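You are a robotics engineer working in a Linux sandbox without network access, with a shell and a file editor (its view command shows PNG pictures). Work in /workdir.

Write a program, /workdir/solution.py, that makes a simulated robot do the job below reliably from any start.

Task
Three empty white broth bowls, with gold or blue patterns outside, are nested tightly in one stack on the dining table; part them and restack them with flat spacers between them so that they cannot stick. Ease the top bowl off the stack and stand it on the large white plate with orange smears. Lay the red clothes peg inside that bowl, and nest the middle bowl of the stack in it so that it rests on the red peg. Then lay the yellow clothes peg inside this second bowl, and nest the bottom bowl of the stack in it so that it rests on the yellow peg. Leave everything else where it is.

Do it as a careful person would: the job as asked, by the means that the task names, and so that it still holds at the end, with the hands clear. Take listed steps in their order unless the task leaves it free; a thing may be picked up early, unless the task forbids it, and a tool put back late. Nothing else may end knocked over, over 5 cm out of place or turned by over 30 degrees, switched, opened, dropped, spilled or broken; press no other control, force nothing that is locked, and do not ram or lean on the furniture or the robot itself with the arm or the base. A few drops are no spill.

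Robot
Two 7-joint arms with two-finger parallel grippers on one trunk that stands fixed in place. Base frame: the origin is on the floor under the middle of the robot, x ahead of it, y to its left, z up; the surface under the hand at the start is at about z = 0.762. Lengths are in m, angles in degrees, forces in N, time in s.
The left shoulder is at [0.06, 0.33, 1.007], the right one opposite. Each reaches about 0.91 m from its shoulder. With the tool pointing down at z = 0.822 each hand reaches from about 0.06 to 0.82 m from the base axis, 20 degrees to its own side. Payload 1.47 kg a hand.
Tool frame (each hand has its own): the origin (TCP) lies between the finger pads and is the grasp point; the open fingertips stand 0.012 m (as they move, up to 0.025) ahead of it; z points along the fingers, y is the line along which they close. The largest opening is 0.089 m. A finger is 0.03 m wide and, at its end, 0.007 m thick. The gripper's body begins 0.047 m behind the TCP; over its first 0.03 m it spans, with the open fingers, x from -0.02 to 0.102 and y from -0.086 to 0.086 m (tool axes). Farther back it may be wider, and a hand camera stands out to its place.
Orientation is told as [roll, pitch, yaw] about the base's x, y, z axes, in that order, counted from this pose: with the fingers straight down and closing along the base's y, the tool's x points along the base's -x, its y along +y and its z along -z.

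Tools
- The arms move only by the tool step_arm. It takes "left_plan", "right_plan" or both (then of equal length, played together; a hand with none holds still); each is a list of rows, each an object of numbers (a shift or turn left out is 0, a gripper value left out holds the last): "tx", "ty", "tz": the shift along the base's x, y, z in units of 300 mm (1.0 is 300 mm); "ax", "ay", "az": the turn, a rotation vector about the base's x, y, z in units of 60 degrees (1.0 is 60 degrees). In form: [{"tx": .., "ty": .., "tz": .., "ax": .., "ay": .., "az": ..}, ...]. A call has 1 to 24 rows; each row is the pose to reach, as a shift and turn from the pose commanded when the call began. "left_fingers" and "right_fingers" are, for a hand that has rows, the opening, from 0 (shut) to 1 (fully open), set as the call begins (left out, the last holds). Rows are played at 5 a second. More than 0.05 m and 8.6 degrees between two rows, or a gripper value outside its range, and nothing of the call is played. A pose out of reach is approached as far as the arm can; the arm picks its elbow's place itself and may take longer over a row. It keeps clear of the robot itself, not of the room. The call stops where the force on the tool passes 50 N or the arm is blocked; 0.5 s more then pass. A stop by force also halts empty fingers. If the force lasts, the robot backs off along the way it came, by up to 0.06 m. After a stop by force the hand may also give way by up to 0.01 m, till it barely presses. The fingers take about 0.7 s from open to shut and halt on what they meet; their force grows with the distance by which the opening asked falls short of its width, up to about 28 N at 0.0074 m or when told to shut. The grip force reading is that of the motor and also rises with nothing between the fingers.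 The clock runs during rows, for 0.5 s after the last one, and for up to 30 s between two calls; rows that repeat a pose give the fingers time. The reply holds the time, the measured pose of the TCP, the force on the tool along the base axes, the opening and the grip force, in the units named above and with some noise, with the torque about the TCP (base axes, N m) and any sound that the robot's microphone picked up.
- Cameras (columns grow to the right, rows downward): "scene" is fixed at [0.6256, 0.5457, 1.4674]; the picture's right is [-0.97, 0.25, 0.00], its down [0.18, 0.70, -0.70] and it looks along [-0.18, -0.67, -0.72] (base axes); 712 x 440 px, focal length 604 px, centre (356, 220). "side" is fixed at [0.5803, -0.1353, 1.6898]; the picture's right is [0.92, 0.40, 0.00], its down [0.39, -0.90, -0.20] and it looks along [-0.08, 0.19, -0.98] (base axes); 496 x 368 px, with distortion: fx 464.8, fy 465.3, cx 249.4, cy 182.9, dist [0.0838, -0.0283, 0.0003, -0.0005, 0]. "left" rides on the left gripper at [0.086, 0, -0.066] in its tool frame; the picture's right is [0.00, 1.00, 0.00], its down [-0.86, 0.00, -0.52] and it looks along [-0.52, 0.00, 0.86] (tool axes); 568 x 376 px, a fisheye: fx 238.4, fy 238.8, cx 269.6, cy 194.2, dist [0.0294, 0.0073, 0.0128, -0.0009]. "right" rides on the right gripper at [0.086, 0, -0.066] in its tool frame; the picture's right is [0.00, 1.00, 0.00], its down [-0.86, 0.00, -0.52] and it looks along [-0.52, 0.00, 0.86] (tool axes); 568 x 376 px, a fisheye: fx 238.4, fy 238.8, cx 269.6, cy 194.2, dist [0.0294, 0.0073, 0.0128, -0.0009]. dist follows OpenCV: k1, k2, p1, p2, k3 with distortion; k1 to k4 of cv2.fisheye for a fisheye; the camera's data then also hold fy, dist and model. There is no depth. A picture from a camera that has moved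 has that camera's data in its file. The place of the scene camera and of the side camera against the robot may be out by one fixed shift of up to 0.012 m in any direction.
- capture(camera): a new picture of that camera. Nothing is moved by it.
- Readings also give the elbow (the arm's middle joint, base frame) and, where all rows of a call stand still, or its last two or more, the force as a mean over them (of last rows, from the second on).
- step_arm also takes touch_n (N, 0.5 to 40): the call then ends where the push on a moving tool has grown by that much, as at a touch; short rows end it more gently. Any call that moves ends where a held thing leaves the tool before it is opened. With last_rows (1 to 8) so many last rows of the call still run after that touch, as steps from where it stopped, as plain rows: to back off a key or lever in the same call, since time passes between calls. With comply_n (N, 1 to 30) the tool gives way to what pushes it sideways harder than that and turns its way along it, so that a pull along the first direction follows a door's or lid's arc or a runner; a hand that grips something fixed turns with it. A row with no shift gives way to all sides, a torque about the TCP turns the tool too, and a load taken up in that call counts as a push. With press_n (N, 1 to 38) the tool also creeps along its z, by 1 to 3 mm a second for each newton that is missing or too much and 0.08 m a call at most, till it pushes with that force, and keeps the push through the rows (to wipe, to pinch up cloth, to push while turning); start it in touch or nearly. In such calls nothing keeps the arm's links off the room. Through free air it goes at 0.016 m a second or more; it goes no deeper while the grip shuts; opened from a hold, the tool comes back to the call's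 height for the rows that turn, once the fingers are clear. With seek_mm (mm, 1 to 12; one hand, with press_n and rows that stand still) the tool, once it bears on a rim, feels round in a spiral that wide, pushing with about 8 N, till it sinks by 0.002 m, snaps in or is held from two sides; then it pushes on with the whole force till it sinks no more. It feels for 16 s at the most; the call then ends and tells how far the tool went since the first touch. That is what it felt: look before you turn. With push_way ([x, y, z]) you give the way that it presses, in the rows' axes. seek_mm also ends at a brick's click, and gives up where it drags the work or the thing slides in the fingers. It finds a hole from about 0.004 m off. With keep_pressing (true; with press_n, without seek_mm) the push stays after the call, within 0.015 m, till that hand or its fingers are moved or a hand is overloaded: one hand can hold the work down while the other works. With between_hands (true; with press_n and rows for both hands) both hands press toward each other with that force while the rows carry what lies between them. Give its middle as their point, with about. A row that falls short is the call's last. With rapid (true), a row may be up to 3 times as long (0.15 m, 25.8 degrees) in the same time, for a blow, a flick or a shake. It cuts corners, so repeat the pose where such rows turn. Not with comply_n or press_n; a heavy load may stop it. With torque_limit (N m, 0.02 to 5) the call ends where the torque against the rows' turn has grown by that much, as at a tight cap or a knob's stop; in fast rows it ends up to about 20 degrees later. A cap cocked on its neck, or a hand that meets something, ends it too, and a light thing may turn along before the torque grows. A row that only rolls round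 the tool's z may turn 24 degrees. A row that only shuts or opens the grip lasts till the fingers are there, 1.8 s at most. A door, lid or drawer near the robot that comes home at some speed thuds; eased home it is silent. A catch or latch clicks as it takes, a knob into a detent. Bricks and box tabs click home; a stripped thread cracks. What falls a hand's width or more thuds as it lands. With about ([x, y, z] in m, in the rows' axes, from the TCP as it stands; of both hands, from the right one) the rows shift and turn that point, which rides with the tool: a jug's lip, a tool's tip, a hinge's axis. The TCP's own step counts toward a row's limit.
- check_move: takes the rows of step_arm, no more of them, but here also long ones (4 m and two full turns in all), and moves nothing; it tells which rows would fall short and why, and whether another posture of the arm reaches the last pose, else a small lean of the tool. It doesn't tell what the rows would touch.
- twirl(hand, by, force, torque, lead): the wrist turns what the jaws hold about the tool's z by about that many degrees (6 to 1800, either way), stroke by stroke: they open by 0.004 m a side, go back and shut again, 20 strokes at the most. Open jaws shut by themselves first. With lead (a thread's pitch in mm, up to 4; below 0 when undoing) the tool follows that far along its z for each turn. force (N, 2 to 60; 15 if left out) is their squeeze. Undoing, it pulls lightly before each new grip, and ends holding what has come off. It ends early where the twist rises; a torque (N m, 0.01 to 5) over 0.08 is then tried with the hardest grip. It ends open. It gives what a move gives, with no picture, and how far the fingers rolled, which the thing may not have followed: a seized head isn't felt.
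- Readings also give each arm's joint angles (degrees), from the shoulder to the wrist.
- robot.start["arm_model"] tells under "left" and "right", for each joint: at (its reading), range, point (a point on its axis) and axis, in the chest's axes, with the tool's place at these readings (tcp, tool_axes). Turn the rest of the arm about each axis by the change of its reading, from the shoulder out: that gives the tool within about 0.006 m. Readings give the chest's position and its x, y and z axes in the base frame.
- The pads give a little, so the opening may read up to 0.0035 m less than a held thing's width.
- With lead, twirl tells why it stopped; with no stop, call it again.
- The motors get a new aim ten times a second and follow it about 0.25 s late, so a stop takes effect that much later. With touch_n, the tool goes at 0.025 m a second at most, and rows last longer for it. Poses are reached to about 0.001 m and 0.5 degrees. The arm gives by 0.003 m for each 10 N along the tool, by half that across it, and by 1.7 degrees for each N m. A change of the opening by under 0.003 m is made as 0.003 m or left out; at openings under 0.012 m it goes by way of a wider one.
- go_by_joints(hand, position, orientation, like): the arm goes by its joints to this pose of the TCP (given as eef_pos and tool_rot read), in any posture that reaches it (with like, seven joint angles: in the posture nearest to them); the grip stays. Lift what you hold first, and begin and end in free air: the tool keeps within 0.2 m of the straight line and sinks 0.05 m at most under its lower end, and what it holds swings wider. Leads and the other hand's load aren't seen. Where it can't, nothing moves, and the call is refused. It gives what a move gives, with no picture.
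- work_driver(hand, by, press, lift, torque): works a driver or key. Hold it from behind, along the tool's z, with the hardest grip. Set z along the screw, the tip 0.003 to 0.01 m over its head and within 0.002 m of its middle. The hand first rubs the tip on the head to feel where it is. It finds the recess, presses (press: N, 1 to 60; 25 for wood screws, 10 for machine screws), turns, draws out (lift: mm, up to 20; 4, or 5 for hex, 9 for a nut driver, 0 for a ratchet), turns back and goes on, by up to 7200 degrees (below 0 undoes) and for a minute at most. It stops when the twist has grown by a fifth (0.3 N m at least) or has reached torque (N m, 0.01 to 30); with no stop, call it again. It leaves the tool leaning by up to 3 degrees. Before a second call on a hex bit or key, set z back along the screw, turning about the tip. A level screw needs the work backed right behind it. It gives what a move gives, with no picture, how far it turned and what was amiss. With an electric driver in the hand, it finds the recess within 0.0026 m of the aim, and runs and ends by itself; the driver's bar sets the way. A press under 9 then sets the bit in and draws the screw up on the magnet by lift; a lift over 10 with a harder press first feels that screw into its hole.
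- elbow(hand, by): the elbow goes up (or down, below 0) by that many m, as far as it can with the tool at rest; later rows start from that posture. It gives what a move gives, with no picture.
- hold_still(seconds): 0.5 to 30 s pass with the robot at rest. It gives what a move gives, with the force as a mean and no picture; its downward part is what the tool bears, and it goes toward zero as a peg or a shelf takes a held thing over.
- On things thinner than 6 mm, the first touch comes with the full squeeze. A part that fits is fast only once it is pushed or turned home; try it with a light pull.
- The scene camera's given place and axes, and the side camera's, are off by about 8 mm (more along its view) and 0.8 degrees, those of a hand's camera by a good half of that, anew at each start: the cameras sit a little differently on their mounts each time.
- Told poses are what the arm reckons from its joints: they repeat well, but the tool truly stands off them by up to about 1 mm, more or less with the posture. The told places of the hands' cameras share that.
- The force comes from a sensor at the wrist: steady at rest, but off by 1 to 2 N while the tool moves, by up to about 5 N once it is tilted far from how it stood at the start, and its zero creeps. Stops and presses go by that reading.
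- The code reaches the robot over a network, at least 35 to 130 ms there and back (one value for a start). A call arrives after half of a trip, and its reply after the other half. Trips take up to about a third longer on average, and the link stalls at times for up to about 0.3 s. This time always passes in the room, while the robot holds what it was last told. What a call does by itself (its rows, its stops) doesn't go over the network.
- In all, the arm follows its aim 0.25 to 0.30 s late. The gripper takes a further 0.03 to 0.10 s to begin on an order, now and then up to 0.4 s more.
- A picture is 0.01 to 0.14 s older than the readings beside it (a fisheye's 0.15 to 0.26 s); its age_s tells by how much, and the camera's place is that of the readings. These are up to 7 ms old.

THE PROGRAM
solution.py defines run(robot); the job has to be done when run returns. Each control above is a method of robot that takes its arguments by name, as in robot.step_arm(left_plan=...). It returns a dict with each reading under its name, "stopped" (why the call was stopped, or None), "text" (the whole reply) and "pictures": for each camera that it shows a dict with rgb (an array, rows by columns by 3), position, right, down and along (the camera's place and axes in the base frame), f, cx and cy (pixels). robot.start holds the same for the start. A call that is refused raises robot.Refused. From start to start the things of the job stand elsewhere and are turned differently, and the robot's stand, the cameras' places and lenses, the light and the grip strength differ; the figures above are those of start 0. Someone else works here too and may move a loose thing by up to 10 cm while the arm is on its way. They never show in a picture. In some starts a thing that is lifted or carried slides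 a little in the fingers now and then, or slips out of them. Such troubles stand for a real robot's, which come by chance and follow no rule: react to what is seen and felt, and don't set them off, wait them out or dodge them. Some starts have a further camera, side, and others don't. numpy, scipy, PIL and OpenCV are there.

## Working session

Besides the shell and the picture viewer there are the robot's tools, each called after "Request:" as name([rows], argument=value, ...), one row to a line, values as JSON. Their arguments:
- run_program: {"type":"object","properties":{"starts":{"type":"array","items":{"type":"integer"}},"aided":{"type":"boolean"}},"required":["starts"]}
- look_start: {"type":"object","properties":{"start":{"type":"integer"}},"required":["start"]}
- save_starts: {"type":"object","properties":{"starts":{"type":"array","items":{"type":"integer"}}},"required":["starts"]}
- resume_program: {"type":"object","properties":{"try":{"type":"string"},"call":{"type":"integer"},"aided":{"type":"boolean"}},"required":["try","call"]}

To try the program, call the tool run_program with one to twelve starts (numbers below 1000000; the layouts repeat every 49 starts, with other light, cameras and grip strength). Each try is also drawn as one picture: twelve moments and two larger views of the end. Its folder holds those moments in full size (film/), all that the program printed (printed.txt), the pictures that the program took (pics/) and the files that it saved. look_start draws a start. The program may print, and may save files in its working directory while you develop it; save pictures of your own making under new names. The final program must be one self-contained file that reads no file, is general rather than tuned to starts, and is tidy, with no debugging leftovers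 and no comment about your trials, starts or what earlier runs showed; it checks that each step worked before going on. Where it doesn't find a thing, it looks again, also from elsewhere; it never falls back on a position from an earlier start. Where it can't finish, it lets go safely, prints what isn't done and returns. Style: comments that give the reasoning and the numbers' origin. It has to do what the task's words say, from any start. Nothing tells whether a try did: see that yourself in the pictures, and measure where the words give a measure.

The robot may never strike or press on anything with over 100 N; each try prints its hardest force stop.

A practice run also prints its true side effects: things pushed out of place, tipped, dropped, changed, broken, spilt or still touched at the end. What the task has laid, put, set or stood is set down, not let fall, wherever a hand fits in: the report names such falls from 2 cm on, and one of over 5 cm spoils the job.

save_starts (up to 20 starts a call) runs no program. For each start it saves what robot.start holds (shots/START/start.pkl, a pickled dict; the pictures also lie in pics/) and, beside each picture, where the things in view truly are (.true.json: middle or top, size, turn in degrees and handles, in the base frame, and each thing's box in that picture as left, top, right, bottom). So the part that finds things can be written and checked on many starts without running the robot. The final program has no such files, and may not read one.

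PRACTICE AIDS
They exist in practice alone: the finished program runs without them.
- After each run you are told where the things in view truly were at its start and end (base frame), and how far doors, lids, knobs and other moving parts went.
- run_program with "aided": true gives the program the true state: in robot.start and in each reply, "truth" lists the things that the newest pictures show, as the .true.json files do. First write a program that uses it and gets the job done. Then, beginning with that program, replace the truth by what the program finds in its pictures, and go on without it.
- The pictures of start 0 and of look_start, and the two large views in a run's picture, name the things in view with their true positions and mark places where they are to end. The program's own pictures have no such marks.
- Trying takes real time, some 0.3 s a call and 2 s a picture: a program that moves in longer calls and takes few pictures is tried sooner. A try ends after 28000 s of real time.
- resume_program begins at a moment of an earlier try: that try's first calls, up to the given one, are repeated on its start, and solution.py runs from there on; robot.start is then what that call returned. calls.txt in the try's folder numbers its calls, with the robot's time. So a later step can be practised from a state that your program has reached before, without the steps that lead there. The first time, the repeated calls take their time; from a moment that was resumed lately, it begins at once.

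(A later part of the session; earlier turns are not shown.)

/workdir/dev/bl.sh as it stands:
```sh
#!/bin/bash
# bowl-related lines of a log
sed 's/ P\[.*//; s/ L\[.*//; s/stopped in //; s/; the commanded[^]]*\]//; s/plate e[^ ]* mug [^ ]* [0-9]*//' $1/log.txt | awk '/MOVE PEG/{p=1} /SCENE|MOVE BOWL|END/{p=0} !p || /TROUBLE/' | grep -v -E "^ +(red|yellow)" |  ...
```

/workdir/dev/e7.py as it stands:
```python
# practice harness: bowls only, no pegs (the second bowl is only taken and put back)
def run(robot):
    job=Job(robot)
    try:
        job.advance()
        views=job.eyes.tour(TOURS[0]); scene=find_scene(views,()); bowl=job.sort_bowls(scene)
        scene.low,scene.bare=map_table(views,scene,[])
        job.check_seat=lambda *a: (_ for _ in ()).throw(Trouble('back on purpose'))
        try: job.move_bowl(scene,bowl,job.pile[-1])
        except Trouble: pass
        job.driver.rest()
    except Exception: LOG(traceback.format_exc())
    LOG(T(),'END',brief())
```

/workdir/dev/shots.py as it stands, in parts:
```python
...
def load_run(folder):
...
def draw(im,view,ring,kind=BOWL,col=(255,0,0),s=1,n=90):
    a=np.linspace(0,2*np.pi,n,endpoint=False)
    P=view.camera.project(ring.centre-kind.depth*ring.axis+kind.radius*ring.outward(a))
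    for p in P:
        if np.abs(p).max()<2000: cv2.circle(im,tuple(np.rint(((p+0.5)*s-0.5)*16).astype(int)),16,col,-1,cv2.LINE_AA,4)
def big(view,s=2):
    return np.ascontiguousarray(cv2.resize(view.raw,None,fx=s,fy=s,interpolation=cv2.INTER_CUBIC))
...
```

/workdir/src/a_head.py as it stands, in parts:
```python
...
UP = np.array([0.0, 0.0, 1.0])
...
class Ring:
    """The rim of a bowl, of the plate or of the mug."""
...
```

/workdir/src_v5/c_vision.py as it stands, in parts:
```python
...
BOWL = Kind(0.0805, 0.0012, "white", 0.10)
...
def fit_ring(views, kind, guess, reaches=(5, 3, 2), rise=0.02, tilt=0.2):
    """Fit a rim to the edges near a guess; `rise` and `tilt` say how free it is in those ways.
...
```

```bash
cd /workdir && for s in 6 17; do dev/bl.sh runs/026_start$s 150 | grep -v SCENE; done
```

```text
  30 MOVE BOWL step 0
       plan r c5.2 cl24 lean20 w27 at[543,-187,872] 234.0 1 0.0085
  49   fit #6 e[1.3,0.2,0.1]t0.1/0 s0.29 v0.68
  51   fit #7 e[2.4,1.2,1.0]t0.3/0 s0.94 v1.00
  54   fit #8 e[-0.2,0.2,-0.9]t0.2/0 s0.51 v0.67
  57   shut 0.0076 [-1.9  1.1 -0.2] B[591,-120,821]t1y-92 B[591,-120,810]t0y-92 B[591,-120,798]t0y-91
  60   taken w 0.0076 F [ 0.3 -0.4 -2.4] rib 234.0
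  61   fit #9 e[-0.5,1.0,-1.0]t0.3/1 s0.79 v0.60
  61   fit #9 e[3.5,-1.8,-0.2]t1.9/1 s0.57 v0.63
       depth 9.0
  66   touch -1.2 F [-1.1  0.1 -2.4] w 0.0076 B[590,-125,832]t7y-74 B[592,-120,810]t1y-91 B[592,-120,798]t0y-91
  68   opened B[590,-126,831]t8y-73 B[592,-120,810]t0y-91 B[592,-120,798]t0y-91
  71   shut 0.0079 [-1.1 -1.2 -0.2] B[590,-126,831]t8y-73 B[592,-120,810]t0y-90 B[592,-120,798]t0y-90
  74   fit #10 e[-0.6,0.5,-0.0]t8.0/8 s0.59 v0.57
  74   fit #10 e[9.9,-4.0,4.6]t10.0/8 s0.49 v0.59
       depth 27.3
  75   fit #11 e[-0.5,0.5,-0.1]t7.9/8 s0.58 v0.56
  75   fit #11 e[6.4,-3.0,6.1]t10.1/8 s0.46 v0.58
       depth 27.3
       to r c0.1 cl24 lean20 w27 at[567,42,836]
  82   carried z 0.9455 w 0.0079 B[613,103,912]t0y-92 B[592,-120,810]t0y-90 B[592,-120,798]t0y-90
  83   fit #12 e[-0.2,-0.0,-0.6]t0.4/0 s1.00 v0.56
       depth 26.6
  84   fit #13 e[1.4,-1.0,0.2]t0.3/0 s0.99 v1.41
  90   fit #14 e[-0.2,0.7,-0.6]t0.2/0 s1.00 v0.56
       depth 26.9
  95   touch -1.2 F [ 0.2  0.1 -1.4] w 0.0079 B[612,103,803]t0y-92 B[592,-120,810]t0y-90 B[592,-120,798]t0y-90
  97   opened B[612,103,802]t0y-92 B[592,-120,810]t0y-90 B[592,-120,798]t0y-90
 127 MOVE BOWL step 0
       plan r c5.1 cl24 lean20 w27 at[594,-203,861] 270.0 1 0.0085
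 145   fit #21 e[-1.2,1.5,-1.6]t0.3/0 s0.82 v0.68
 148   fit #22 e[-1.1,0.2,-1.0]t0.3/0 s0.81 v0.64
 151   shut 0.0076 [-0.5  0.6  0.2] B[612,103,802]t0y-92 B[593,-120,810]t1y-92 B[593,-120,799]t0y-92
 154   taken w 0.0079 F [ 0.3 -0.4 -2.5] rib 270.0
 156   fit #23 e[-1.4,-0.0,-1.0]t3.0/3 s0.92 v0.60
       depth 7.2
 159   touch 11.5 F [ 0.2 -0.4 -2.7] w 0.0083 B[612,103,802]t0y-92 B[592,-131,824]t15y-110 B[594,-119,798]t0y-93
 160   opened B[612,103,802]t0y-92 B[592,-131,824]t15y-110 B[594,-119,798]t0y-93
 164   shut 0.0079 [ 0.  -0.3 -0.6] B[612,103,802]t0y-92 B[595,-123,835]t6y-110 B[594,-119,798]t0y-93
 168   fit #24 e[-0.7,0.4,-0.3]t6.1/6 s0.79 v0.57
 168   fit #24 e[-0.7,0.4,-0.3]t6.1/6 s0.78 v0.57
       depth 29.4
 170   fit #25 e[-0.7,0.4,-0.4]t6.1/6 s0.80 v0.57
 170   fit #25 e[1.8,-1.3,-0.4]t5.9/6 s0.68 v0.57
       depth 29.4
       to r c0.1 cl24 lean13 w27 at[614,27,867]
 176   carried z 0.9336 w 0.0079 B[612,103,802]t0y-92 B[616,97,892]t8y-92 B[594,-119,798]t0y-93
 177   fit #26 e[-1.3,-0.1,-0.3]t7.9/8 s0.96 v0.56
       depth 29.5
 177 TROUBLE back on purpose | B[612,103,802]t0y-92 B[616,97,892]t8y-92 B[594,-119,798]t0y-93
 178   fit #27 e[-1.3,-0.1,-0.2]t8.0/8 s0.96 v0.56
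       depth 29.7
       to r c0.0 cl24 lean4 w27 at[594,-195,863]
 183   carried z 0.9468 w 0.0079 B[612,103,802]t0y-92 B[595,-131,895]t16y-92 B[594,-119,798]t0y-93
 184   fit #28 e[-1.5,0.7,-1.2]t15.8/16 s0.94 v0.56
       depth 28.0
 190   fit #29 e[-0.4,-2.7,1.7]t15.7/16 s0.96 v0.53
       depth 30.5
 194   touch 8.7 F [ 0.3 -0.5 -1.5] w 0.0083 B[612,103,802]t0y-92 B[595,-129,819]t17y-92 B[595,-117,799]t2y-93
 195   opened B[612,103,802]t0y-92 B[594,-122,812]t5y-93 B[594,-119,798]t0y-92
 198   shut 0.0 [-0.2  0.1  0.1] B[612,103,802]t0y-92 B[594,-122,812]t5y-93 B[594,-119,798]t0y-92
 204 END B[612,103,802]t0y-92 B[594,-122,812]t5y-93 B[594,-119,798]t0y-92
  28 MOVE BOWL step 0
       plan r c5.1 cl24 lean20 w27 at[588,-187,872] -54.0 1 0.0085
  48   fit #6 e[-2.3,0.3,-0.7]t0.5/0 s0.86 v0.70
  51   fit #7 e[-3.1,-0.5,0.1]t0.1/0 s0.79 v0.68
  54   shut 0.0076 [0.1 0.1 0. ] B[540,-120,821]t0y-90 B[540,-120,810]t0y-90 B[540,-120,798]t0y-90
  57   taken w 0.0081 F [ 0.3  0.  -2.9] rib -54.0
  58   fit #8 e[-1.5,-1.0,0.7]t0.7/1 s0.94 v0.62
       depth 8.4
  63   touch -1.5 F [ 0.1 -0.1 -2.2] w 0.0076 B[544,-123,831]t7y-72 B[540,-120,810]t0y-90 B[540,-120,798]t0y-90
  64   opened B[544,-123,831]t7y-72 B[540,-120,810]t0y-90 B[540,-120,798]t0y-90
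  67   shut 0.0081 [ 0.2 -1.6  0.1] B[544,-123,831]t7y-73 B[540,-120,810]t0y-90 B[540,-120,798]t0y-90
  70   fit #9 e[-0.9,-1.4,-0.0]t7.2/7 s0.98 v0.57
       depth 27.1
  71   fit #10 e[-0.9,-1.4,-0.0]t7.2/7 s0.98 v0.57
       depth 27.1
       to r c0.1 cl24 lean20 w27 at[605,43,837]
  77   carried z 0.9391 w 0.0076 B[560,106,903]t1y-91 B[540,-120,810]t0y-90 B[540,-120,798]t0y-90
  78   fit #11 e[-0.8,-0.4,0.2]t1.7/1 s1.00 v0.57
       depth 23.4
  79   fit #12 e[-0.3,-0.6,0.5]t0.1/0 s1.00 v1.34
  85   fit #13 e[2.9,-4.4,2.0]t1.1/1 s0.96 v0.57
       depth 25.6
  89   touch 1.9 F [-0.3  0.4 -1.2] w 0.0076 B[557,110,803]t0y-91 B[540,-120,810]t0y-90 B[540,-120,798]t0y-90
  91   opened B[557,110,802]t0y-91 B[540,-120,810]t0y-90 B[540,-120,798]t0y-90
 118 MOVE BOWL step 0
       plan r c5.0 cl24 lean20 w27 at[539,-202,861] 270.0 1 0.0085
 137   fit #20 e[-1.6,0.8,-0.7]t0.3/0 s0.88 v0.71
 140   fit #21 e[-1.4,0.3,-0.5]t0.3/0 s0.90 v0.69
 143   shut 0.0076 [ 0.9  0.2 -0.4] B[557,110,802]t0y-91 B[539,-120,810]t1y-90 B[539,-120,799]t0y-89
 146   taken w 0.0081 F [-0.2  0.2 -2.6] rib 270.0
 148   fit #22 e[-1.1,0.0,0.2]t0.3/1 s0.91 v0.61
       depth 8.2
 152   touch -1.1 F [ 0.3 -0.1 -2.2] w 0.0076 B[557,110,802]t0y-91 B[541,-125,820]t7y-72 B[539,-119,798]t0y-89
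 154   opened B[557,110,802]t0y-91 B[542,-125,820]t8y-72 B[539,-119,798]t0y-89
 157   shut 0.0081 [0.  0.3 0.1] B[557,110,802]t0y-91 B[541,-125,820]t8y-71 B[539,-119,798]t0y-89
 159   fit #23 e[-1.3,-0.3,-0.3]t6.9/8 s0.96 v0.58
       depth 26.4
 160   fit #24 e[-1.4,-0.5,-0.3]t6.9/8 s0.94 v0.58
       depth 26.4
       to r c0.1 cl24 lean13 w27 at[601,48,866]
 167   carried z 0.9351 w 0.0076 B[557,110,802]t0y-91 B[559,109,891]t5y-54 B[539,-119,798]t0y-89
 168   fit #25 e[0.5,-1.9,1.0]t4.7/5 s0.92 v0.58
       depth 23.8
 168 TROUBLE back on purpose | B[557,110,802]t0y-91 B[559,109,891]t5y-54 B[539,-119,798]t0y-89
 169   fit #26 e[0.4,-1.9,1.0]t4.7/5 s0.92 v0.57
       depth 23.8
       to r c0.0 cl24 lean6 w27 at[582,-180,863]
 175   carried z 0.9412 w 0.0076 B[557,110,802]t0y-91 B[543,-124,888]t13y-53 B[539,-119,798]t0y-89
 176   fit #27 e[-2.1,-0.6,0.1]t12.2/13 s0.99 v0.58
       depth 23.4
 180   fit #28 e[-1.6,-0.7,-0.3]t11.5/12 s0.98 v0.58
       depth 22.9
 184   touch 4.5 F [ 0.  -0.4 -1.6] w 0.0076 B[557,110,802]t0y-91 B[544,-126,815]t12y-53 B[538,-119,798]t0y-90
 186   opened B[557,110,802]t0y-91 B[544,-126,815]t12y-53 B[538,-119,798]t0y-90
 189   shut 0.0076 [ 0.5 -0.6 -0.5] B[557,110,802]t0y-91 B[544,-125,815]t12y-53 B[538,-118,798]t0y-90
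 191   fit #29 e[-1.5,-0.5,0.3]t15.1/15 s0.91 v0.62
       depth 7.7
 197   touch 1.8 F [-0.1 -0.2  0.6] w 0.0076 B[557,110,802]t0y-91 B[538,-118,810]t0y-51 B[538,-119,798]t0y-87
 199   opened B[557,110,802]t0y-91 B[538,-118,810]t0y-51 B[538,-119,798]t0y-87
 201 END B[557,110,802]t0y-91 B[538,-118,810]t0y-51 B[538,-119,798]t0y-87
```

```bash
cd /workdir && sed -n 1,290p src/c_vision.py; cat dev/shots.py dev/vis.py
```

```text
# ---------------------------------------------------------------- pictures

FIELD = np.radians(64)                  # the fisheye's image circle ends a little beyond this
COVERED = 255

# Colour measures are ratios, so that shadows and the exposure drop out; the offsets tame the grain.
COLOURS = {
    "white": lambda r, g, b: np.log((g + b) / 2 + 20),
    "warm": lambda r, g, b: np.log(r + 20),
    "red": lambda r, g, b: np.log((r + 15) / (g + 15)),
    "yellow": lambda r, g, b: np.log((np.minimum(r, g) + 15) / (b + 15)),
}


def sample(image, pixels, order=1):
    return map_coordinates(image, [pixels[..., 1], pixels[..., 0]], order=order, mode="nearest")


@dataclass
class Camera:
    """A lens at a place; the columns of `axes` are the picture's right, down and viewing direction."""
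    lens: dict
    at: np.ndarray
    axes: np.ndarray

    def corrected(self, error):
        """The camera shifted and turned in its own axes."""
        return Camera(self.lens, self.at + self.axes @ error[:3], self.axes @ turn(error[3:]))

    def project(self, points):
        """Pixels of the points, by OpenCV's lens models; far outside the picture if out of view."""
        x, y, z = np.moveaxis((points - self.at) @ self.axes, -1, 0)
        lens, radius = self.lens, np.maximum(np.hypot(x, y), 1e-9)
        angle, k = np.arctan2(radius, z), lens.get("dist", np.zeros(5))
        if lens.get("model") == "fisheye":
            spread = angle * np.polyval([k[3], k[2], k[1], k[0], 1], angle ** 2)
        else:
            spread = np.tan(np.minimum(angle, FIELD))
            spread = spread * np.polyval([k[4], k[1], k[0], 1], np.minimum(spread ** 2, 1))
        scale = np.where(angle < np.radians(88), spread, 5) / radius
        return np.stack([lens["cx"] + lens["f"] * x * scale, lens["cy"] + lens.get("fy", lens["f"]) * y * scale], -1)

    def normals(self, points, along, outward):
        """Pixels of points on an edge that runs `along`, and the edge's outward normals in the picture."""
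        pixels = self.project(points)
        normal = unit((self.project(points + 1e-4 * unit(along)) - pixels)[:, ::-1] * [1, -1])
        return pixels, normal * np.sign(np.sum((self.project(points + 1e-4 * outward) - pixels) * normal, 1))[:, None]


def find_edges(image, pixels, normals, reach, rises=0.0):
    """The sharpest fall of the image within `reach` pixels along each normal: its place and its size.
    A rise counts as that share of a fall."""
    offsets = np.arange(-reach - 1, reach + 1.01, 0.25)
    profile = sample(image, pixels[:, None] + offsets[:, None] * normals[:, None])
    falls, offsets = profile[:, :-8] - profile[:, 8:], offsets[4:-4]
    falls = np.maximum(falls, -rises * falls) if rises else falls
    best = np.argmax(falls * (1 - 0.3 * (offsets / reach) ** 2), 1)
    rows = np.arange(len(best))
    inner = np.clip(best, 2, len(offsets) - 3)
    before, middle, after = falls[rows, inner - 2], falls[rows, inner], falls[rows, inner + 2]
    shift = 0.25 * (after - before) / np.maximum(2 * middle - before - after, 1e-9)
    return pixels + (offsets[inner] + np.clip(shift, -0.5, 0.5))[:, None] * normals, np.where(best == inner, middle, 0)


def mount_error(camera, pictures, width):
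    """How a hand camera truly sits, from the outline of the open fingers, which are black and at a known
    place. The camera is in tool axes. Averaging pictures from several poses evens out the background."""
    half, thick, tip, inner = 0.0147, 0.0076, fingertip(width) - 0.0013, width / 2
    edges = (((half, inner + 0.002, tip), (half, inner + thick - 0.002, tip), 3, (0, 0, 1)),
             ((half - 0.004, inner, tip), (0.004 - half, inner, tip), 9, (0, -1, 0.5)),
             ((-half, inner, tip - 0.005), (-half, inner, tip - 0.034), 12, (0, -1, 0)),
             ((half, inner + thick, tip - 0.003), (half, inner + thick, tip - 0.014), 6, (0, 1, 0)))
    outline = np.array([(point, np.subtract(end, begin), outward) for begin, end, count, outward in edges
                        for point in np.linspace(begin, end, count)])
    points, along, outward = np.concatenate([outline, outline * [1, -1, 1]]).transpose(1, 0, 2)
    dark = -np.mean(pictures, (0, 3))

    # A search over shifts, most of which lie along the view, then a fit of all six errors.
    across = np.arange(-0.014, 0.0141, 0.001)
    shifts = np.stack(combinations(across, across, np.arange(-0.024, 0.0241, 0.0015)), 1)
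    pixels = camera.project(points - (shifts @ camera.axes.T)[:, None])
    normals, blurred = camera.normals(points, along, outward)[1], gaussian_filter(np.log(20 - dark), 1.2)
    steps = sample(blurred, pixels + 2 * normals) - sample(blurred, pixels - 2 * normals)
    error = np.r_[shifts[np.clip(steps, -1, 0.6).mean(1).argmax()], 0, 0, 0]
    for reach in (4, 2.5):
        pixels, normals = camera.corrected(error).normals(points, along, outward)
        found, size = find_edges(gaussian_filter(dark, 0.6), pixels, normals, reach)

        def misfit(trial):
            off = np.sum((camera.corrected(trial).project(points) - found) * normals, 1)
            return np.r_[off[size > 8] / 0.4, trial[:3] / 0.006, trial[3:] / 0.006]

        error = least_squares(misfit, error, loss="soft_l1", x_scale=0.005).x
    return error


class View:
    """A picture with its camera, and a map of its parts that the robot or tall things cover."""

    def __init__(self, rgb, camera, spheres):
        self.camera = camera
        self.rgb = cv2.GaussianBlur(rgb.astype(np.float32), (0, 0), 0.7)
        self.colours = {name: measure(*np.moveaxis(self.rgb, -1, 0)) for name, measure in COLOURS.items()}
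        around = level(np.linspace(0, 2 * np.pi, 48, endpoint=False))
        self.robot = np.full(rgb.shape[:2], COVERED, np.uint8)
        self.paint(self.robot, camera.at + (np.sin(FIELD) * around + np.cos(FIELD) * UP) @ camera.axes.T, 0)
        self.robot[:2] = self.robot[-2:] = self.robot[:, :2] = self.robot[:, -2:] = COVERED
        for centre, radius in zip(*spheres):
            ray = centre - camera.at
            if ray @ camera.axes[:, 2] > radius + 0.004:
                self.paint(self.robot, centre + 1.1 * radius * around[::4] @ swing(UP, unit(ray)).T, COVERED)
        self.labels = self.robot

    def paint(self, image, points, label, margin=0):
        outline = cv2.convexHull(np.rint(self.camera.project(points)).astype(np.int32))
        cv2.fillConvexPoly(image, outline, label)
        if margin:
            cv2.polylines(image, [outline], True, label, 2 * margin)

    def cover(self, mug, handle, bowls):
        """Mark what the mug and the bowls hide. The opening of bowl number n is labelled n + 1."""
        labels, angles = np.zeros_like(self.robot), np.linspace(0, 2 * np.pi, 36, endpoint=False)
        for rim in sorted([*bowls, *[mug] * bool(mug)], key=lambda ring: -np.linalg.norm(ring.centre - self.camera.at)):
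            out = rim.outward(angles)
            if rim is mug:
                self.paint(labels, np.vstack([rim.centre + MUG_R * out, rim.centre + MUG_FOOT * out - MUG_H * UP]),
                           COVERED, 2)
                self.paint(labels, np.vstack([rim.centre + reach * level(handle) - depth * UP + 0.008 * out
                                              for reach, depth in ((MUG_R, 0.008), (MUG_HANDLE - 0.008, 0.012),
                                                                   (MUG_HANDLE - 0.008, 0.06), (MUG_R, 0.085))]),
                           COVERED, 2)
            else:
                self.paint(labels, np.vstack([rim.centre + (r + BOWL_THICK / 2) * out + (h - BOWL_H) * rim.axis
                                              for r, h in BOWL_WALL]), COVERED, 2)
                self.paint(labels, rim.centre + (BOWL_R - BOWL_THICK) * out,
                           1 + [rim is other for other in bowls].index(True))
        self.labels = np.maximum(labels, self.robot)

    def look(self, image, points, label=0):
        """The image's values at the points, and whether each of them is in sight."""
        pixels = self.camera.project(points)
        return sample(image, pixels), sample(self.labels, pixels, 0) == label

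    def detail(self, points):
        """A weight for how near and how squarely the points of a level surface are seen."""
        ray = self.camera.at - points
        return (0.3 * ray[..., 2] / np.sum(ray ** 2, -1)) ** 4


# ---------------------------------------------------------------- finding rims

# The edge that shows: its radius and depth under the top, its colour measure, the fall across it that counts
# in full, and how much a rise counts. A tipped bowl's inside is shaded, so it may be darker than what lies behind.
Kind = namedtuple("Kind", "radius depth colour fall rises", defaults=[0.0])
BOWL = Kind(0.0805, 0.0012, "white", 0.10)
TIPPED = Kind(0.0805, 0.0012, "warm", 0.10, 0.7)
PLATE = Kind(0.1002, 0.0036, "white", 0.10)
SAUCER = Kind(0.0752, 0.0030, "white", 0.10)
MUG = Kind(0.0422, 0.0013, "red", 0.5)
STANDING = dict(rise=0.001, tilt=0.003)     # how free the fit is for a thing that stands on the table
SURE = 0.6
PEG_CONTRAST = 0.25


def ring_candidates(views, kind, heights, count):
    """The places where most of a level circle of that size lies on an edge in all views."""
    step, angles = 2 * CELL, np.linspace(0, 2 * np.pi, 40, endpoint=False)
    margin = int(kind.radius / step) + 3
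    scores = []
    for height in heights:
        points = area_points(height - kind.depth, step, margin * step)
        rows, columns = np.subtract(points.shape[:2], 2 * margin)
        support, seen = np.zeros((2, rows, columns))
        for view in views:
            values, visible = view.look(view.colours[kind.colour], points)
            slope = np.gradient(values)
            weight = visible * view.detail(points) ** 0.25
            for cos, sin, _ in level(angles):
                i, j = margin + np.rint(kind.radius / step * np.array([cos, sin])).astype(int)
                part = np.s_[i:i + rows, j:j + columns]
                fall = -(slope[0][part] * cos + slope[1][part] * sin)
                aslant = np.abs(slope[1][part] * cos - slope[0][part] * sin)
                support += weight[part] * np.clip((fall - aslant) / kind.fall * 2, 0, 1)
                seen += weight[part]
        scores.append(support / (seen + 0.5 * len(angles)))
    scores, found = np.array(scores), []
    for _ in range(count):
        k, i, j = np.unravel_index(scores.argmax(), scores.shape)
        found.append(Ring(np.array([AREA_X[0] + i * step, AREA_Y[0] + j * step, heights[k]])))
        scores[:, max(i - 6, 0):i + 7, max(j - 6, 0):j + 7] = 0
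    return found


def facing(view, ring):
    """From 0 for a view of a bowl's outside, or along its rim's plane, to 1 for a good view into it."""
    return np.clip((unit(view.camera.at - ring.centre) @ ring.axis - 0.15) / 0.3, 0, 1)


def tipped_candidates(views, place):
    """The likely rims of any tilt within 0.1 of a place. Each view's edges are drawn out along its rays;
    a rim is a circle that lies on edges while a smaller one, on the plain inside, doesn't."""
    step, margin = 0.004, 21
    low, high = np.r_[place[:2] - 0.1, TABLE + 0.064], np.r_[place[:2] + 0.1, TABLE + 0.156]
    lines = [np.arange(a - margin * step, b + margin * step, step) for a, b in zip(low, high)]
    points, size = np.stack(np.meshgrid(*lines, indexing="ij"), -1), [len(line) - 2 * margin for line in lines]
    volumes = np.zeros((len(views), 2, *points.shape[:3]), np.float32)
    for view, volume in zip(views, volumes):
        slopes = np.hypot(*np.gradient(cv2.GaussianBlur(np.log(view.rgb + 20), (0, 0), 1.0), axis=(0, 1)))
        edges, visible = view.look(np.minimum(slopes.max(-1) / 0.03, 1), points)
        volume[:] = edges * visible, visible
    best, axes = np.zeros(size), np.tile(UP, (*size, 1))
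    for tilt in np.radians(np.arange(12, 70, 6)):
        for heading in np.linspace(0, 2 * np.pi, int(60 * np.sin(tilt)), endpoint=False):
            ring = Ring((low + high) / 2, np.cos(tilt) * UP + np.sin(tilt) * level(heading))
            volume = np.tensordot(np.float32([facing(view, ring) for view in views]), volumes, 1)
            out = ring.outward(np.linspace(0, 2 * np.pi, 40, endpoint=False))
            outer, inner = (sum(volume[:, i:i + size[0], j:j + size[1], k:k + size[2]]
                                for i, j, k in margin + np.rint(radius / step * out).astype(int))
                            for radius in (BOWL_R, 0.8 * BOWL_R))
            score = outer[0] / (outer[1] + len(out)) - (inner[0] + 0.2 * len(out)) / (inner[1] + len(out))
            axes[score > best], best = ring.axis, np.maximum(score, best)
    found = []
    while best.max() > 0.28 and len(found) < 5:
        index = np.unravel_index(best.argmax(), size)
        found.append(Ring(low + step * np.array(index), axes[index]))
        best[tuple(slice(max(i - 3, 0), i + 4) for i in index)] = 0
    return found


def fit_ring(views, kind, guess, reaches=(5, 3, 2), rise=0.02, tilt=0.2):
    """Fit a rim to the edges near a guess; `rise` and `tilt` say how free it is in those ways.
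    Gives the rim, the share of its visible part that lies on an edge, and how many whole rims that part amounts to."""
    angles = np.linspace(0, 2 * np.pi, 90, endpoint=False)

    # The unknowns are the rim's shift and tilt, and a shift of each picture: the arm's own errors
    # move a whole picture by a few tenths of a pixel, which must not count against the fit.
    shifts = np.full(2 * len(views), 0.3)
    spread, change = np.r_[0.05, 0.05, rise, tilt, tilt, shifts], np.zeros(5 + len(shifts))

    def ring_at(trial):
        return Ring(guess.centre + trial[:3], turn([*trial[3:5], 0]) @ guess.axis)

    def circle(ring):
        return ring.centre - kind.depth * ring.axis + kind.radius * ring.outward(angles)

    for reach in (*reaches, 1.5):
        ring = ring_at(change)
        out, points = ring.outward(angles), circle(ring)
        nudged = np.array([circle(ring_at(change[:5] + 1e-4 * step)) for step in np.eye(5)])
        slopes = np.zeros((len(views), len(angles), len(change)))
        offsets, weights, visible = np.zeros((3, len(views), len(angles)))
        for n, view in enumerate(views):
            pixels, normals = view.camera.normals(points, np.cross(ring.axis, out), out)
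            slopes[n, :, :5] = np.sum((view.camera.project(nudged) - pixels) * normals, -1).T / 1e-4
            slopes[n, :, 5 + 2 * n:7 + 2 * n] = normals
            pixels += change[5 + 2 * n:7 + 2 * n]
            found, size = find_edges(view.colours[kind.colour], pixels, normals, reach, kind.rises)
            offsets[n], visible[n] = np.sum((pixels - found) * normals, 1), sample(view.labels, pixels, 0) == 0
            visible[n] *= kind is not TIPPED or facing(view, ring) > 0.5
            if kind is TIPPED or kind is BOWL and np.linalg.norm(view.camera.at - ring.centre) < 0.25:
                # Close up or aslant, the patterned outer wall shows under the near side of the rim and misleads.
                visible[n] *= np.sum(unit(view.camera.at - points) * (out - 0.3 * ring.axis), 1) < 0.03
            weights[n] = visible[n] * np.clip(size / kind.fall, 0, 1)
        step, flat = np.zeros_like(change), slopes.reshape(-1, len(change))
        for scale in np.geomspace(reach / 2, 0.5, 5):       # reweighted least squares, ever less tolerant
            trust = (weights ** 2 / (1 + ((offsets + slopes @ step) / scale) ** 2)).ravel() / 0.5 ** 2
            step = -np.linalg.solve(flat.T * trust @ flat + np.diag(spread ** -2.0),
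                                    flat.T @ (trust * offsets.ravel()) + change / spread ** 2)
        change += step
    detail = np.array([view.detail(ring.centre) for view in views]) ** 0.25
    on_edge = np.minimum(2 * weights, 1) * (np.abs(offsets + slopes @ step) < 1)
    return ring_at(change), detail @ on_edge.sum(1) / max(detail @ visible.sum(1), 1e-9), visible.mean(1).sum()


def rough_ring(views, guess, pivot, shift, tilt):
    """Search a bowl's rim farther from a guess than a fit can reach: try many shifts, and
    tilts about the pivot, then ever smaller ones round the best."""
    random, best = np.random.default_rng(0), guess
    for share in (1, 0.5, 0.25, 0.12):
        trials = random.normal(size=(1500, 6)) * share * np.repeat([shift, tilt], 3)
        trials[0] = 0
        rotations = turn(trials[:, 3:])
        centres = pivot + rotations @ (best.centre - pivot) + trials[:, :3]
        out = best.outward(np.linspace(0, 2 * np.pi, 36, endpoint=False)) @ rotations.transpose(0, 2, 1)
        score = 0
        for view in views:
            inner, outer = (view.look(view.colours["white"], centres[:, None] + (BOWL.radius + side) * out)
                            for side in np.array([-1, 1]) * (0.0015 + 0.003 * share))
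import sys,pickle,glob,os; sys.path.insert(0,'/workdir/dev')
from vis import *
def load_run(folder):
    D=pickle.load(open(folder+'/shots.pkl','rb'))
    files=sorted(f for f in glob.glob(folder+'/pics/*.png') if not os.path.basename(f).startswith('000_'))
    d=Driver(Fake(D['start']))
    def view(n):
        v=D['views'][n]; d.now=v['now']
        rgb=cv2.imread(files[n])[...,::-1]
        w=View(rgb,cam_of(v['pic']).corrected(D['errors'][v['hand']]),d.spheres()); w.raw=rgb; w.hand=v['hand']; w.truth=v['now'].get('truth'); w.pose=d.pose(v['hand']); w.now=v['now']
        return w
    return D,view,len(files)
def draw(im,view,ring,kind=BOWL,col=(255,0,0),s=1,n=90):
    a=np.linspace(0,2*np.pi,n,endpoint=False)
    P=view.camera.project(ring.centre-kind.depth*ring.axis+kind.radius*ring.outward(a))
    for p in P:
        if np.abs(p).max()<2000: cv2.circle(im,tuple(np.rint(((p+0.5)*s-0.5)*16).astype(int)),16,col,-1,cv2.LINE_AA,4)
def big(view,s=2):
    return np.ascontiguousarray(cv2.resize(view.raw,None,fx=s,fy=s,interpolation=cv2.INTER_CUBIC))
def scene_of(view,first,count=6,pegs=('red','yellow')):
    views=[view(k) for k in range(first,first+count)]
    sc=find_scene(views); P={c:find_peg(views,sc,c) for c in pegs}
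    sc.low,sc.bare=map_table(views,sc,[p for p in P.values() if p])
    return views,sc,P
import sys,pickle,time,glob; sys.path.insert(0,'/workdir/dev')
from mont import mont
exec(''.join(open(f).read() for f in sorted(glob.glob('/workdir/src/[a-e]_*.py'))))
np.set_printoptions(precision=2,suppress=True,linewidth=200)
class Fake:
    def __init__(s,start): s.start=start
def cam_of(p): return Camera(p,np.array(p['position'],float),Rotation.from_matrix(np.array([p['right'],p['down'],p['along']]).T).as_matrix())
def robot_spheres(d):
    C,R=[],[]
    for h in HANDS:
        P=d.pose(h); c,r,_=hand_spheres(round(d.width(h),3)); C.append(P.at+c@P.axes.T); R.append(r)
        c,r=d.arms[h].spheres(d.joints(h)[None]); C.append(c[0]); R.append(r)
    return np.vstack(C),np.concatenate(R)
def load_views(path,calib=True):
    D=pickle.load(open(path,'rb')); d=Driver(Fake(D['start'])); err={}
    for h in HANDS:
        V=[v for v in D['views'] if v['hand']==h]; d.now=V[0]['now']; P=d.pose(h); c=cam_of(V[0]['pic'])
        err[h]=mount_error(Camera(c.lens,P.axes.T@(c.at-P.at),P.axes.T@c.axes),[v['pic']['rgb'] for v in V],d.width(h)) if calib else np.zeros(6)
    views=[]
    for v in D['views']:
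        d.now=v['now']; w=View(v['pic']['rgb'],cam_of(v['pic']).corrected(err[v['hand']]),robot_spheres(d)); w.tag=v['tag']; w.raw=cam_of(v['pic']); w.hand=v['hand']; w.truth=v['now'].get('truth'); views.append(w)
    return views,err,D
def tr(D,name):
    return [t for t in D['views'][-1]['now']['truth'] if t['name']==name]

def truths(D):
    S=np.array([*tr(D,'broth bowl')[0]['centre'][:2],0.857]); P=np.array([*tr(D,'plate')[0]['centre'][:2],0.781]); a=np.radians(tr(D,'plate')[0]['yaw']+90); M=P*[1,1,0]+turn(a*UP)@[0.1398,0.1191,0.867]
    return S,P,M,a
```

```bash
cd /workdir && for s in 31 37; do dev/bl.sh runs/026_start$s 130 | grep -v SCENE | grep -E "touch|depth|opened|shut|fit" | sed 's/F \[[^]]*\]//' | awk '/depth/{printf "%s\n",$0; next} /fit/{printf "%s ",$0; next} {print}' | cut -c1-150; done
```

```text
  47   fit #6 e[-1.1,0.4,-0.7]t0.2/0 s0.77 v0.69   50   fit #7 e[-2.1,1.1,-1.0]t0.1/0 s0.73 v0.64   53   shut 0.0075 [ 0.7 -0.5 -0.1] B[540,-120,821]t
  57   fit #8 e[-1.0,0.2,-0.3]t0.5/0 s0.88 v0.59        depth 7.7
  62   touch -0.3  w 0.0081 B[545,-124,831]t8y-73 B[540,-120,810]t0y-90 B[540,-120,798]t0y-90
  63   opened B[546,-124,831]t8y-73 B[540,-120,810]t0y-90 B[540,-120,798]t0y-90
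  66   shut 0.0081 [ 1.3 -1.9 -0.1] B[545,-124,831]t9y-74 B[540,-120,810]t0y-90 B[540,-120,798]t0y-90
  69   fit #9 e[0.6,-1.5,1.0]t7.8/8 s0.96 v0.54        depth 27.9
  70   fit #10 e[1.8,-2.2,1.6]t7.9/8 s0.98 v0.53        depth 28.4
  77   fit #11 e[-0.5,0.4,-0.2]t0.3/1 s0.98 v0.57        depth 26.8
  78   fit #12 e[0.9,0.5,0.1]t0.0/0 s1.00 v1.31   84   fit #13 e[0.8,-3.0,1.1]t0.6/1 s0.94 v0.53        depth 28.2
  89   touch 0.6  w 0.0081 B[560,108,803]t0y-92 B[540,-120,810]t0y-90 B[540,-120,798]t0y-90
  91   opened B[560,108,802]t0y-92 B[540,-120,810]t0y-90 B[540,-120,798]t0y-90
 138   fit #20 e[-1.1,0.9,-1.3]t0.2/0 s0.83 v0.68  141   fit #21 e[-1.3,-0.0,-0.9]t0.1/0 s0.84 v0.64  144   shut 0.0075 [ 0.8 -0.5  0. ] B[560,108,802
 148   fit #22 e[-0.8,0.0,0.0]t0.9/1 s0.92 v0.59        depth 8.8
 153   touch -0.2  w 0.0075 B[560,108,802]t0y-92 B[542,-124,820]t8y-73 B[540,-119,798]t0y-89
 154   opened B[560,108,802]t0y-92 B[543,-125,820]t8y-73 B[540,-119,798]t0y-89
 157   shut 0.0081 [1.3 0.2 0.5] B[560,108,802]t0y-92 B[542,-125,820]t8y-72 B[540,-119,799]t0y-89
 160   fit #23 e[-1.5,0.1,0.0]t8.4/9 s0.96 v0.54        depth 26.8
 161   fit #24 e[-1.4,0.0,0.0]t8.4/9 s0.96 v0.54        depth 26.8
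 169   fit #25 e[-0.6,-0.0,-0.1]t6.3/7 s0.92 v0.57        depth 26.7
 170   fit #26 e[-0.8,0.3,-0.2]t6.3/7 s0.90 v0.56        depth 26.6
 177   fit #27 e[-1.6,-0.2,-0.5]t14.0/15 s0.96 v0.54        depth 26.7
 182   fit #28 e[-1.2,-0.8,-0.7]t14.7/15 s0.94 v0.57        depth 26.8
 186   touch 4.6  w 0.0081 B[560,108,802]t0y-92 B[546,-127,816]t14y-53 B[539,-118,798]t0y-90
 187   opened B[560,108,802]t0y-92 B[542,-122,812]t6y-54 B[539,-118,798]t0y-90
 190   shut 0.0 [-0.2 -0.1  0.1] B[560,108,802]t0y-92 B[542,-122,812]t6y-54 B[539,-118,798]t0y-90
  48   fit #6 e[-3.3,1.3,-1.7]t0.2/0 s0.86 v0.67   51   fit #7 e[-2.5,0.4,-1.1]t0.3/0 s0.81 v0.64   54   shut 0.0076 [-1.5  0.2 -0.1] B[490,-120,821]t
  58   fit #8 e[-2.6,0.4,-1.3]t0.7/1 s0.85 v0.59        depth 5.8
  63   touch -1.4  w 0.0076 B[497,-123,831]t9y-74 B[491,-119,810]t0y-91 B[491,-119,798]t0y-91
  65   opened B[497,-124,831]t9y-74 B[491,-120,810]t0y-91 B[491,-119,798]t0y-91
  68   shut 0.008 [ 0.3 -0.3 -0.2] B[496,-123,832]t8y-74 B[490,-119,810]t0y-91 B[490,-119,798]t0y-91
  71   fit #9 e[-2.4,-0.4,-1.9]t7.1/8 s1.00 v0.56        depth 26.9
  72   fit #10 e[-2.3,-0.4,-1.9]t7.1/8 s1.00 v0.56        depth 26.9
  79   fit #11 e[-2.1,0.5,-1.5]t2.3/2 s1.00 v0.56        depth 23.2
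  81   fit #12 e[-0.2,0.6,-1.0]t0.1/0 s0.95 v1.34   87   fit #13 e[1.4,-3.3,0.5]t0.8/1 s0.96 v0.53        depth 24.7
  91   touch 1.9  w 0.0076 B[508,110,803]t1y-94 B[490,-119,810]t0y-91 B[490,-119,798]t0y-91
  93   opened B[508,109,802]t0y-93 B[490,-119,810]t0y-91 B[490,-119,798]t0y-91
 142   fit #20 e[-1.2,0.8,-1.7]t0.4/0 s0.90 v0.68  146   fit #21 e[-1.8,0.5,-1.6]t0.4/0 s0.89 v0.63  149   shut 0.0076 [-1.3  1.   0.2] B[508,109,802]
 153   fit #22 e[-2.1,0.7,-0.9]t1.6/1 s0.96 v0.59        depth 6.7
 158   touch -2.3  w 0.0076 B[508,109,802]t0y-93 B[491,-125,820]t8y-111 B[493,-119,798]t0y-94
 159   opened B[508,109,802]t0y-93 B[492,-125,820]t8y-111 B[493,-119,798]t0y-93
 163   shut 0.0076 [-0.6 -0.2 -0.3] B[508,109,802]t0y-93 B[492,-126,821]t7y-111 B[493,-119,798]t0y-94
 167   fit #23 e[-1.9,0.7,-1.2]t7.2/7 s0.82 v0.56  167   fit #23 e[3.5,-3.4,-1.1]t6.8/7 s0.70 v0.57        depth 26.7
 168   fit #24 e[-2.0,0.7,-1.3]t7.2/7 s0.81 v0.56  168   fit #24 e[-2.0,0.7,-1.3]t7.2/7 s0.81 v0.56        depth 26.6
 176   fit #25 e[-1.5,0.7,-1.5]t5.4/6 s1.00 v0.56        depth 25.4
 177   fit #26 e[-1.5,0.7,-1.6]t5.4/6 s1.00 v0.56        depth 25.5
 184   fit #27 e[-1.9,0.7,-1.8]t13.3/14 s0.94 v0.56        depth 25.2
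 188   fit #28 e[-2.8,0.8,-1.0]t13.6/14 s0.97 v0.56        depth 26.0
 192   touch 3.6  w 0.0076 B[508,109,802]t0y-93 B[494,-129,816]t14y-93 B[493,-119,799]t0y-94
 194   opened B[508,109,802]t0y-93 B[494,-127,814]t10y-94 B[493,-119,798]t0y-94
 197   shut 0.0 [-0.2 -0.2  0.2] B[508,109,802]t0y-93 B[494,-120,811]t3y-94 B[493,-118,798]t0y-94
```

```bash
cd /workdir && cat > /tmp/v.py <<'EOF'
import sys; sys.path.insert(0,'/workdir/dev')
from shots import *
ims=[]
for run,ns in (('runs/026_start17',(11,13)),('runs/026_start6',(10,14))):
    D,view,n=load_run(run)
    for k in ns:
        v=view(k); T=[t for t in v.truth if t['name']=='broth bowl']; t=max(T,key=lambda t:t['centre'][2])
        g=Ring(np.array(t['centre'])+0.0365*UP)
        r,s,vis=fit_ring([v],BOWL,g,(8,5,3,2),0.005,0.05)
        print(k,(r.centre-g.centre)*1000,np.degrees(r.tilt),s,vis)
        im=big(v,2); draw(im,v,g,col=(0,255,0),s=2); draw(im,v,r,col=(255,0,0),s=2); ims.append(im)
cv2.imwrite('/tmp/m.png',np.vstack([np.hstack(ims[:2]),np.hstack(ims[2:])])[...,::-1])
EOF
python /tmp/v.py
```

```text
Traceback (most recent call last):
  File "/tmp/v.py", line 5, in <module>
    D,view,n=load_run(run)
             ~~~~~~~~^^^^^
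  File "/workdir/dev/shots.py", line 4, in load_run
    D=pickle.load(open(folder+'/shots.pkl','rb'))
                  ~~~~^^^^^^^^^^^^^^^^^^^^^^^^^^
FileNotFoundError: [Errno 2] No such file or directory: 'runs/026_start17/shots.pkl'
```

View /tmp/m.png

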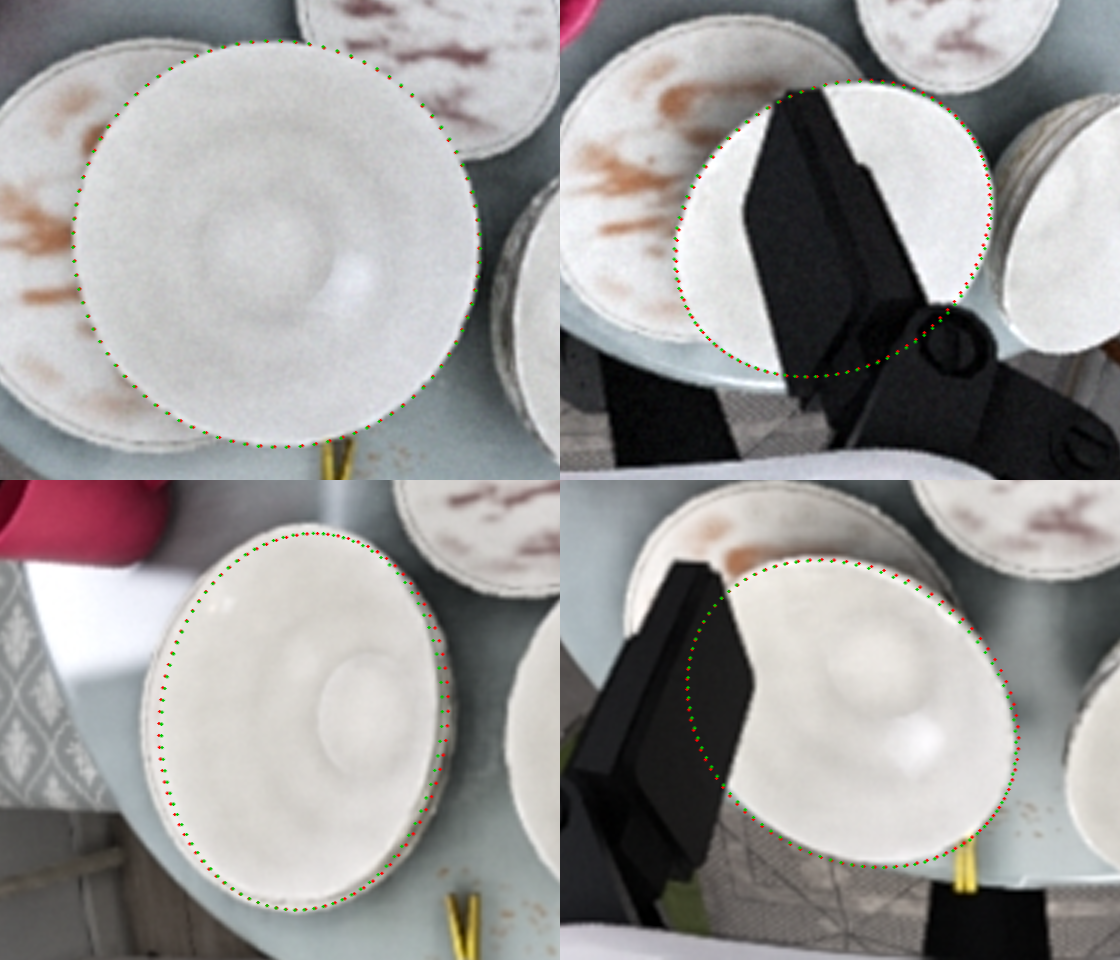

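```bash
cd /workdir && sed -i 's/^def run(robot):/def _run(robot):/; /^    LOG(T(),.END.,brief())/d' dev/e7.py && cat dev/e7.py && ls runs/026_start17/pics | head -30 && python - <<'EOF'
import cv2,glob,numpy as np,os
ims=[]
for run,ns in (('runs/026_start17',(11,13)),('runs/026_start6',(10,14))):
    files=sorted(f for f in glob.glob(run+'/pics/*.png') if not os.path.basename(f).startswith('000_'))
    for k in ns: ims.append(cv2.resize(cv2.imread(files[k]),None,fx=1.5,fy=1.5,interpolation=cv2.INTER_CUBIC))
cv2.imwrite('/tmp/m.png',np.vstack([np.hstack(ims[:2]),np.hstack(ims[2:])]))
EOF
```

```text
# practice harness: bowls only, no pegs (the second bowl is only taken and put back)
def _run(robot):
    job=Job(robot)
    try:
        job.advance()
        views=job.eyes.tour(TOURS[0]); scene=find_scene(views,()); bowl=job.sort_bowls(scene)
        scene.low,scene.bare=map_table(views,scene,[])
        job.check_seat=lambda *a: (_ for _ in ()).throw(Trouble('back on purpose'))
        try: job.move_bowl(scene,bowl,job.pile[-1])
        except Trouble: pass
        job.driver.rest()
    except Exception: LOG(traceback.format_exc())
000_left.json
000_left.png
000_right.json
000_right.png
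000_scene.json
000_scene.png
000_side.json
000_side.png
006_left.json
006_left.png
010_left.json
010_left.png
013_left.json
013_left.png
017_right.json
017_right.png
021_right.json
021_right.png
024_right.json
024_right.png
031_right.json
031_right.png
034_right.json
034_right.png
042_right.json
042_right.png
052_right.json
052_right.png
054_right.json
054_right.png
```

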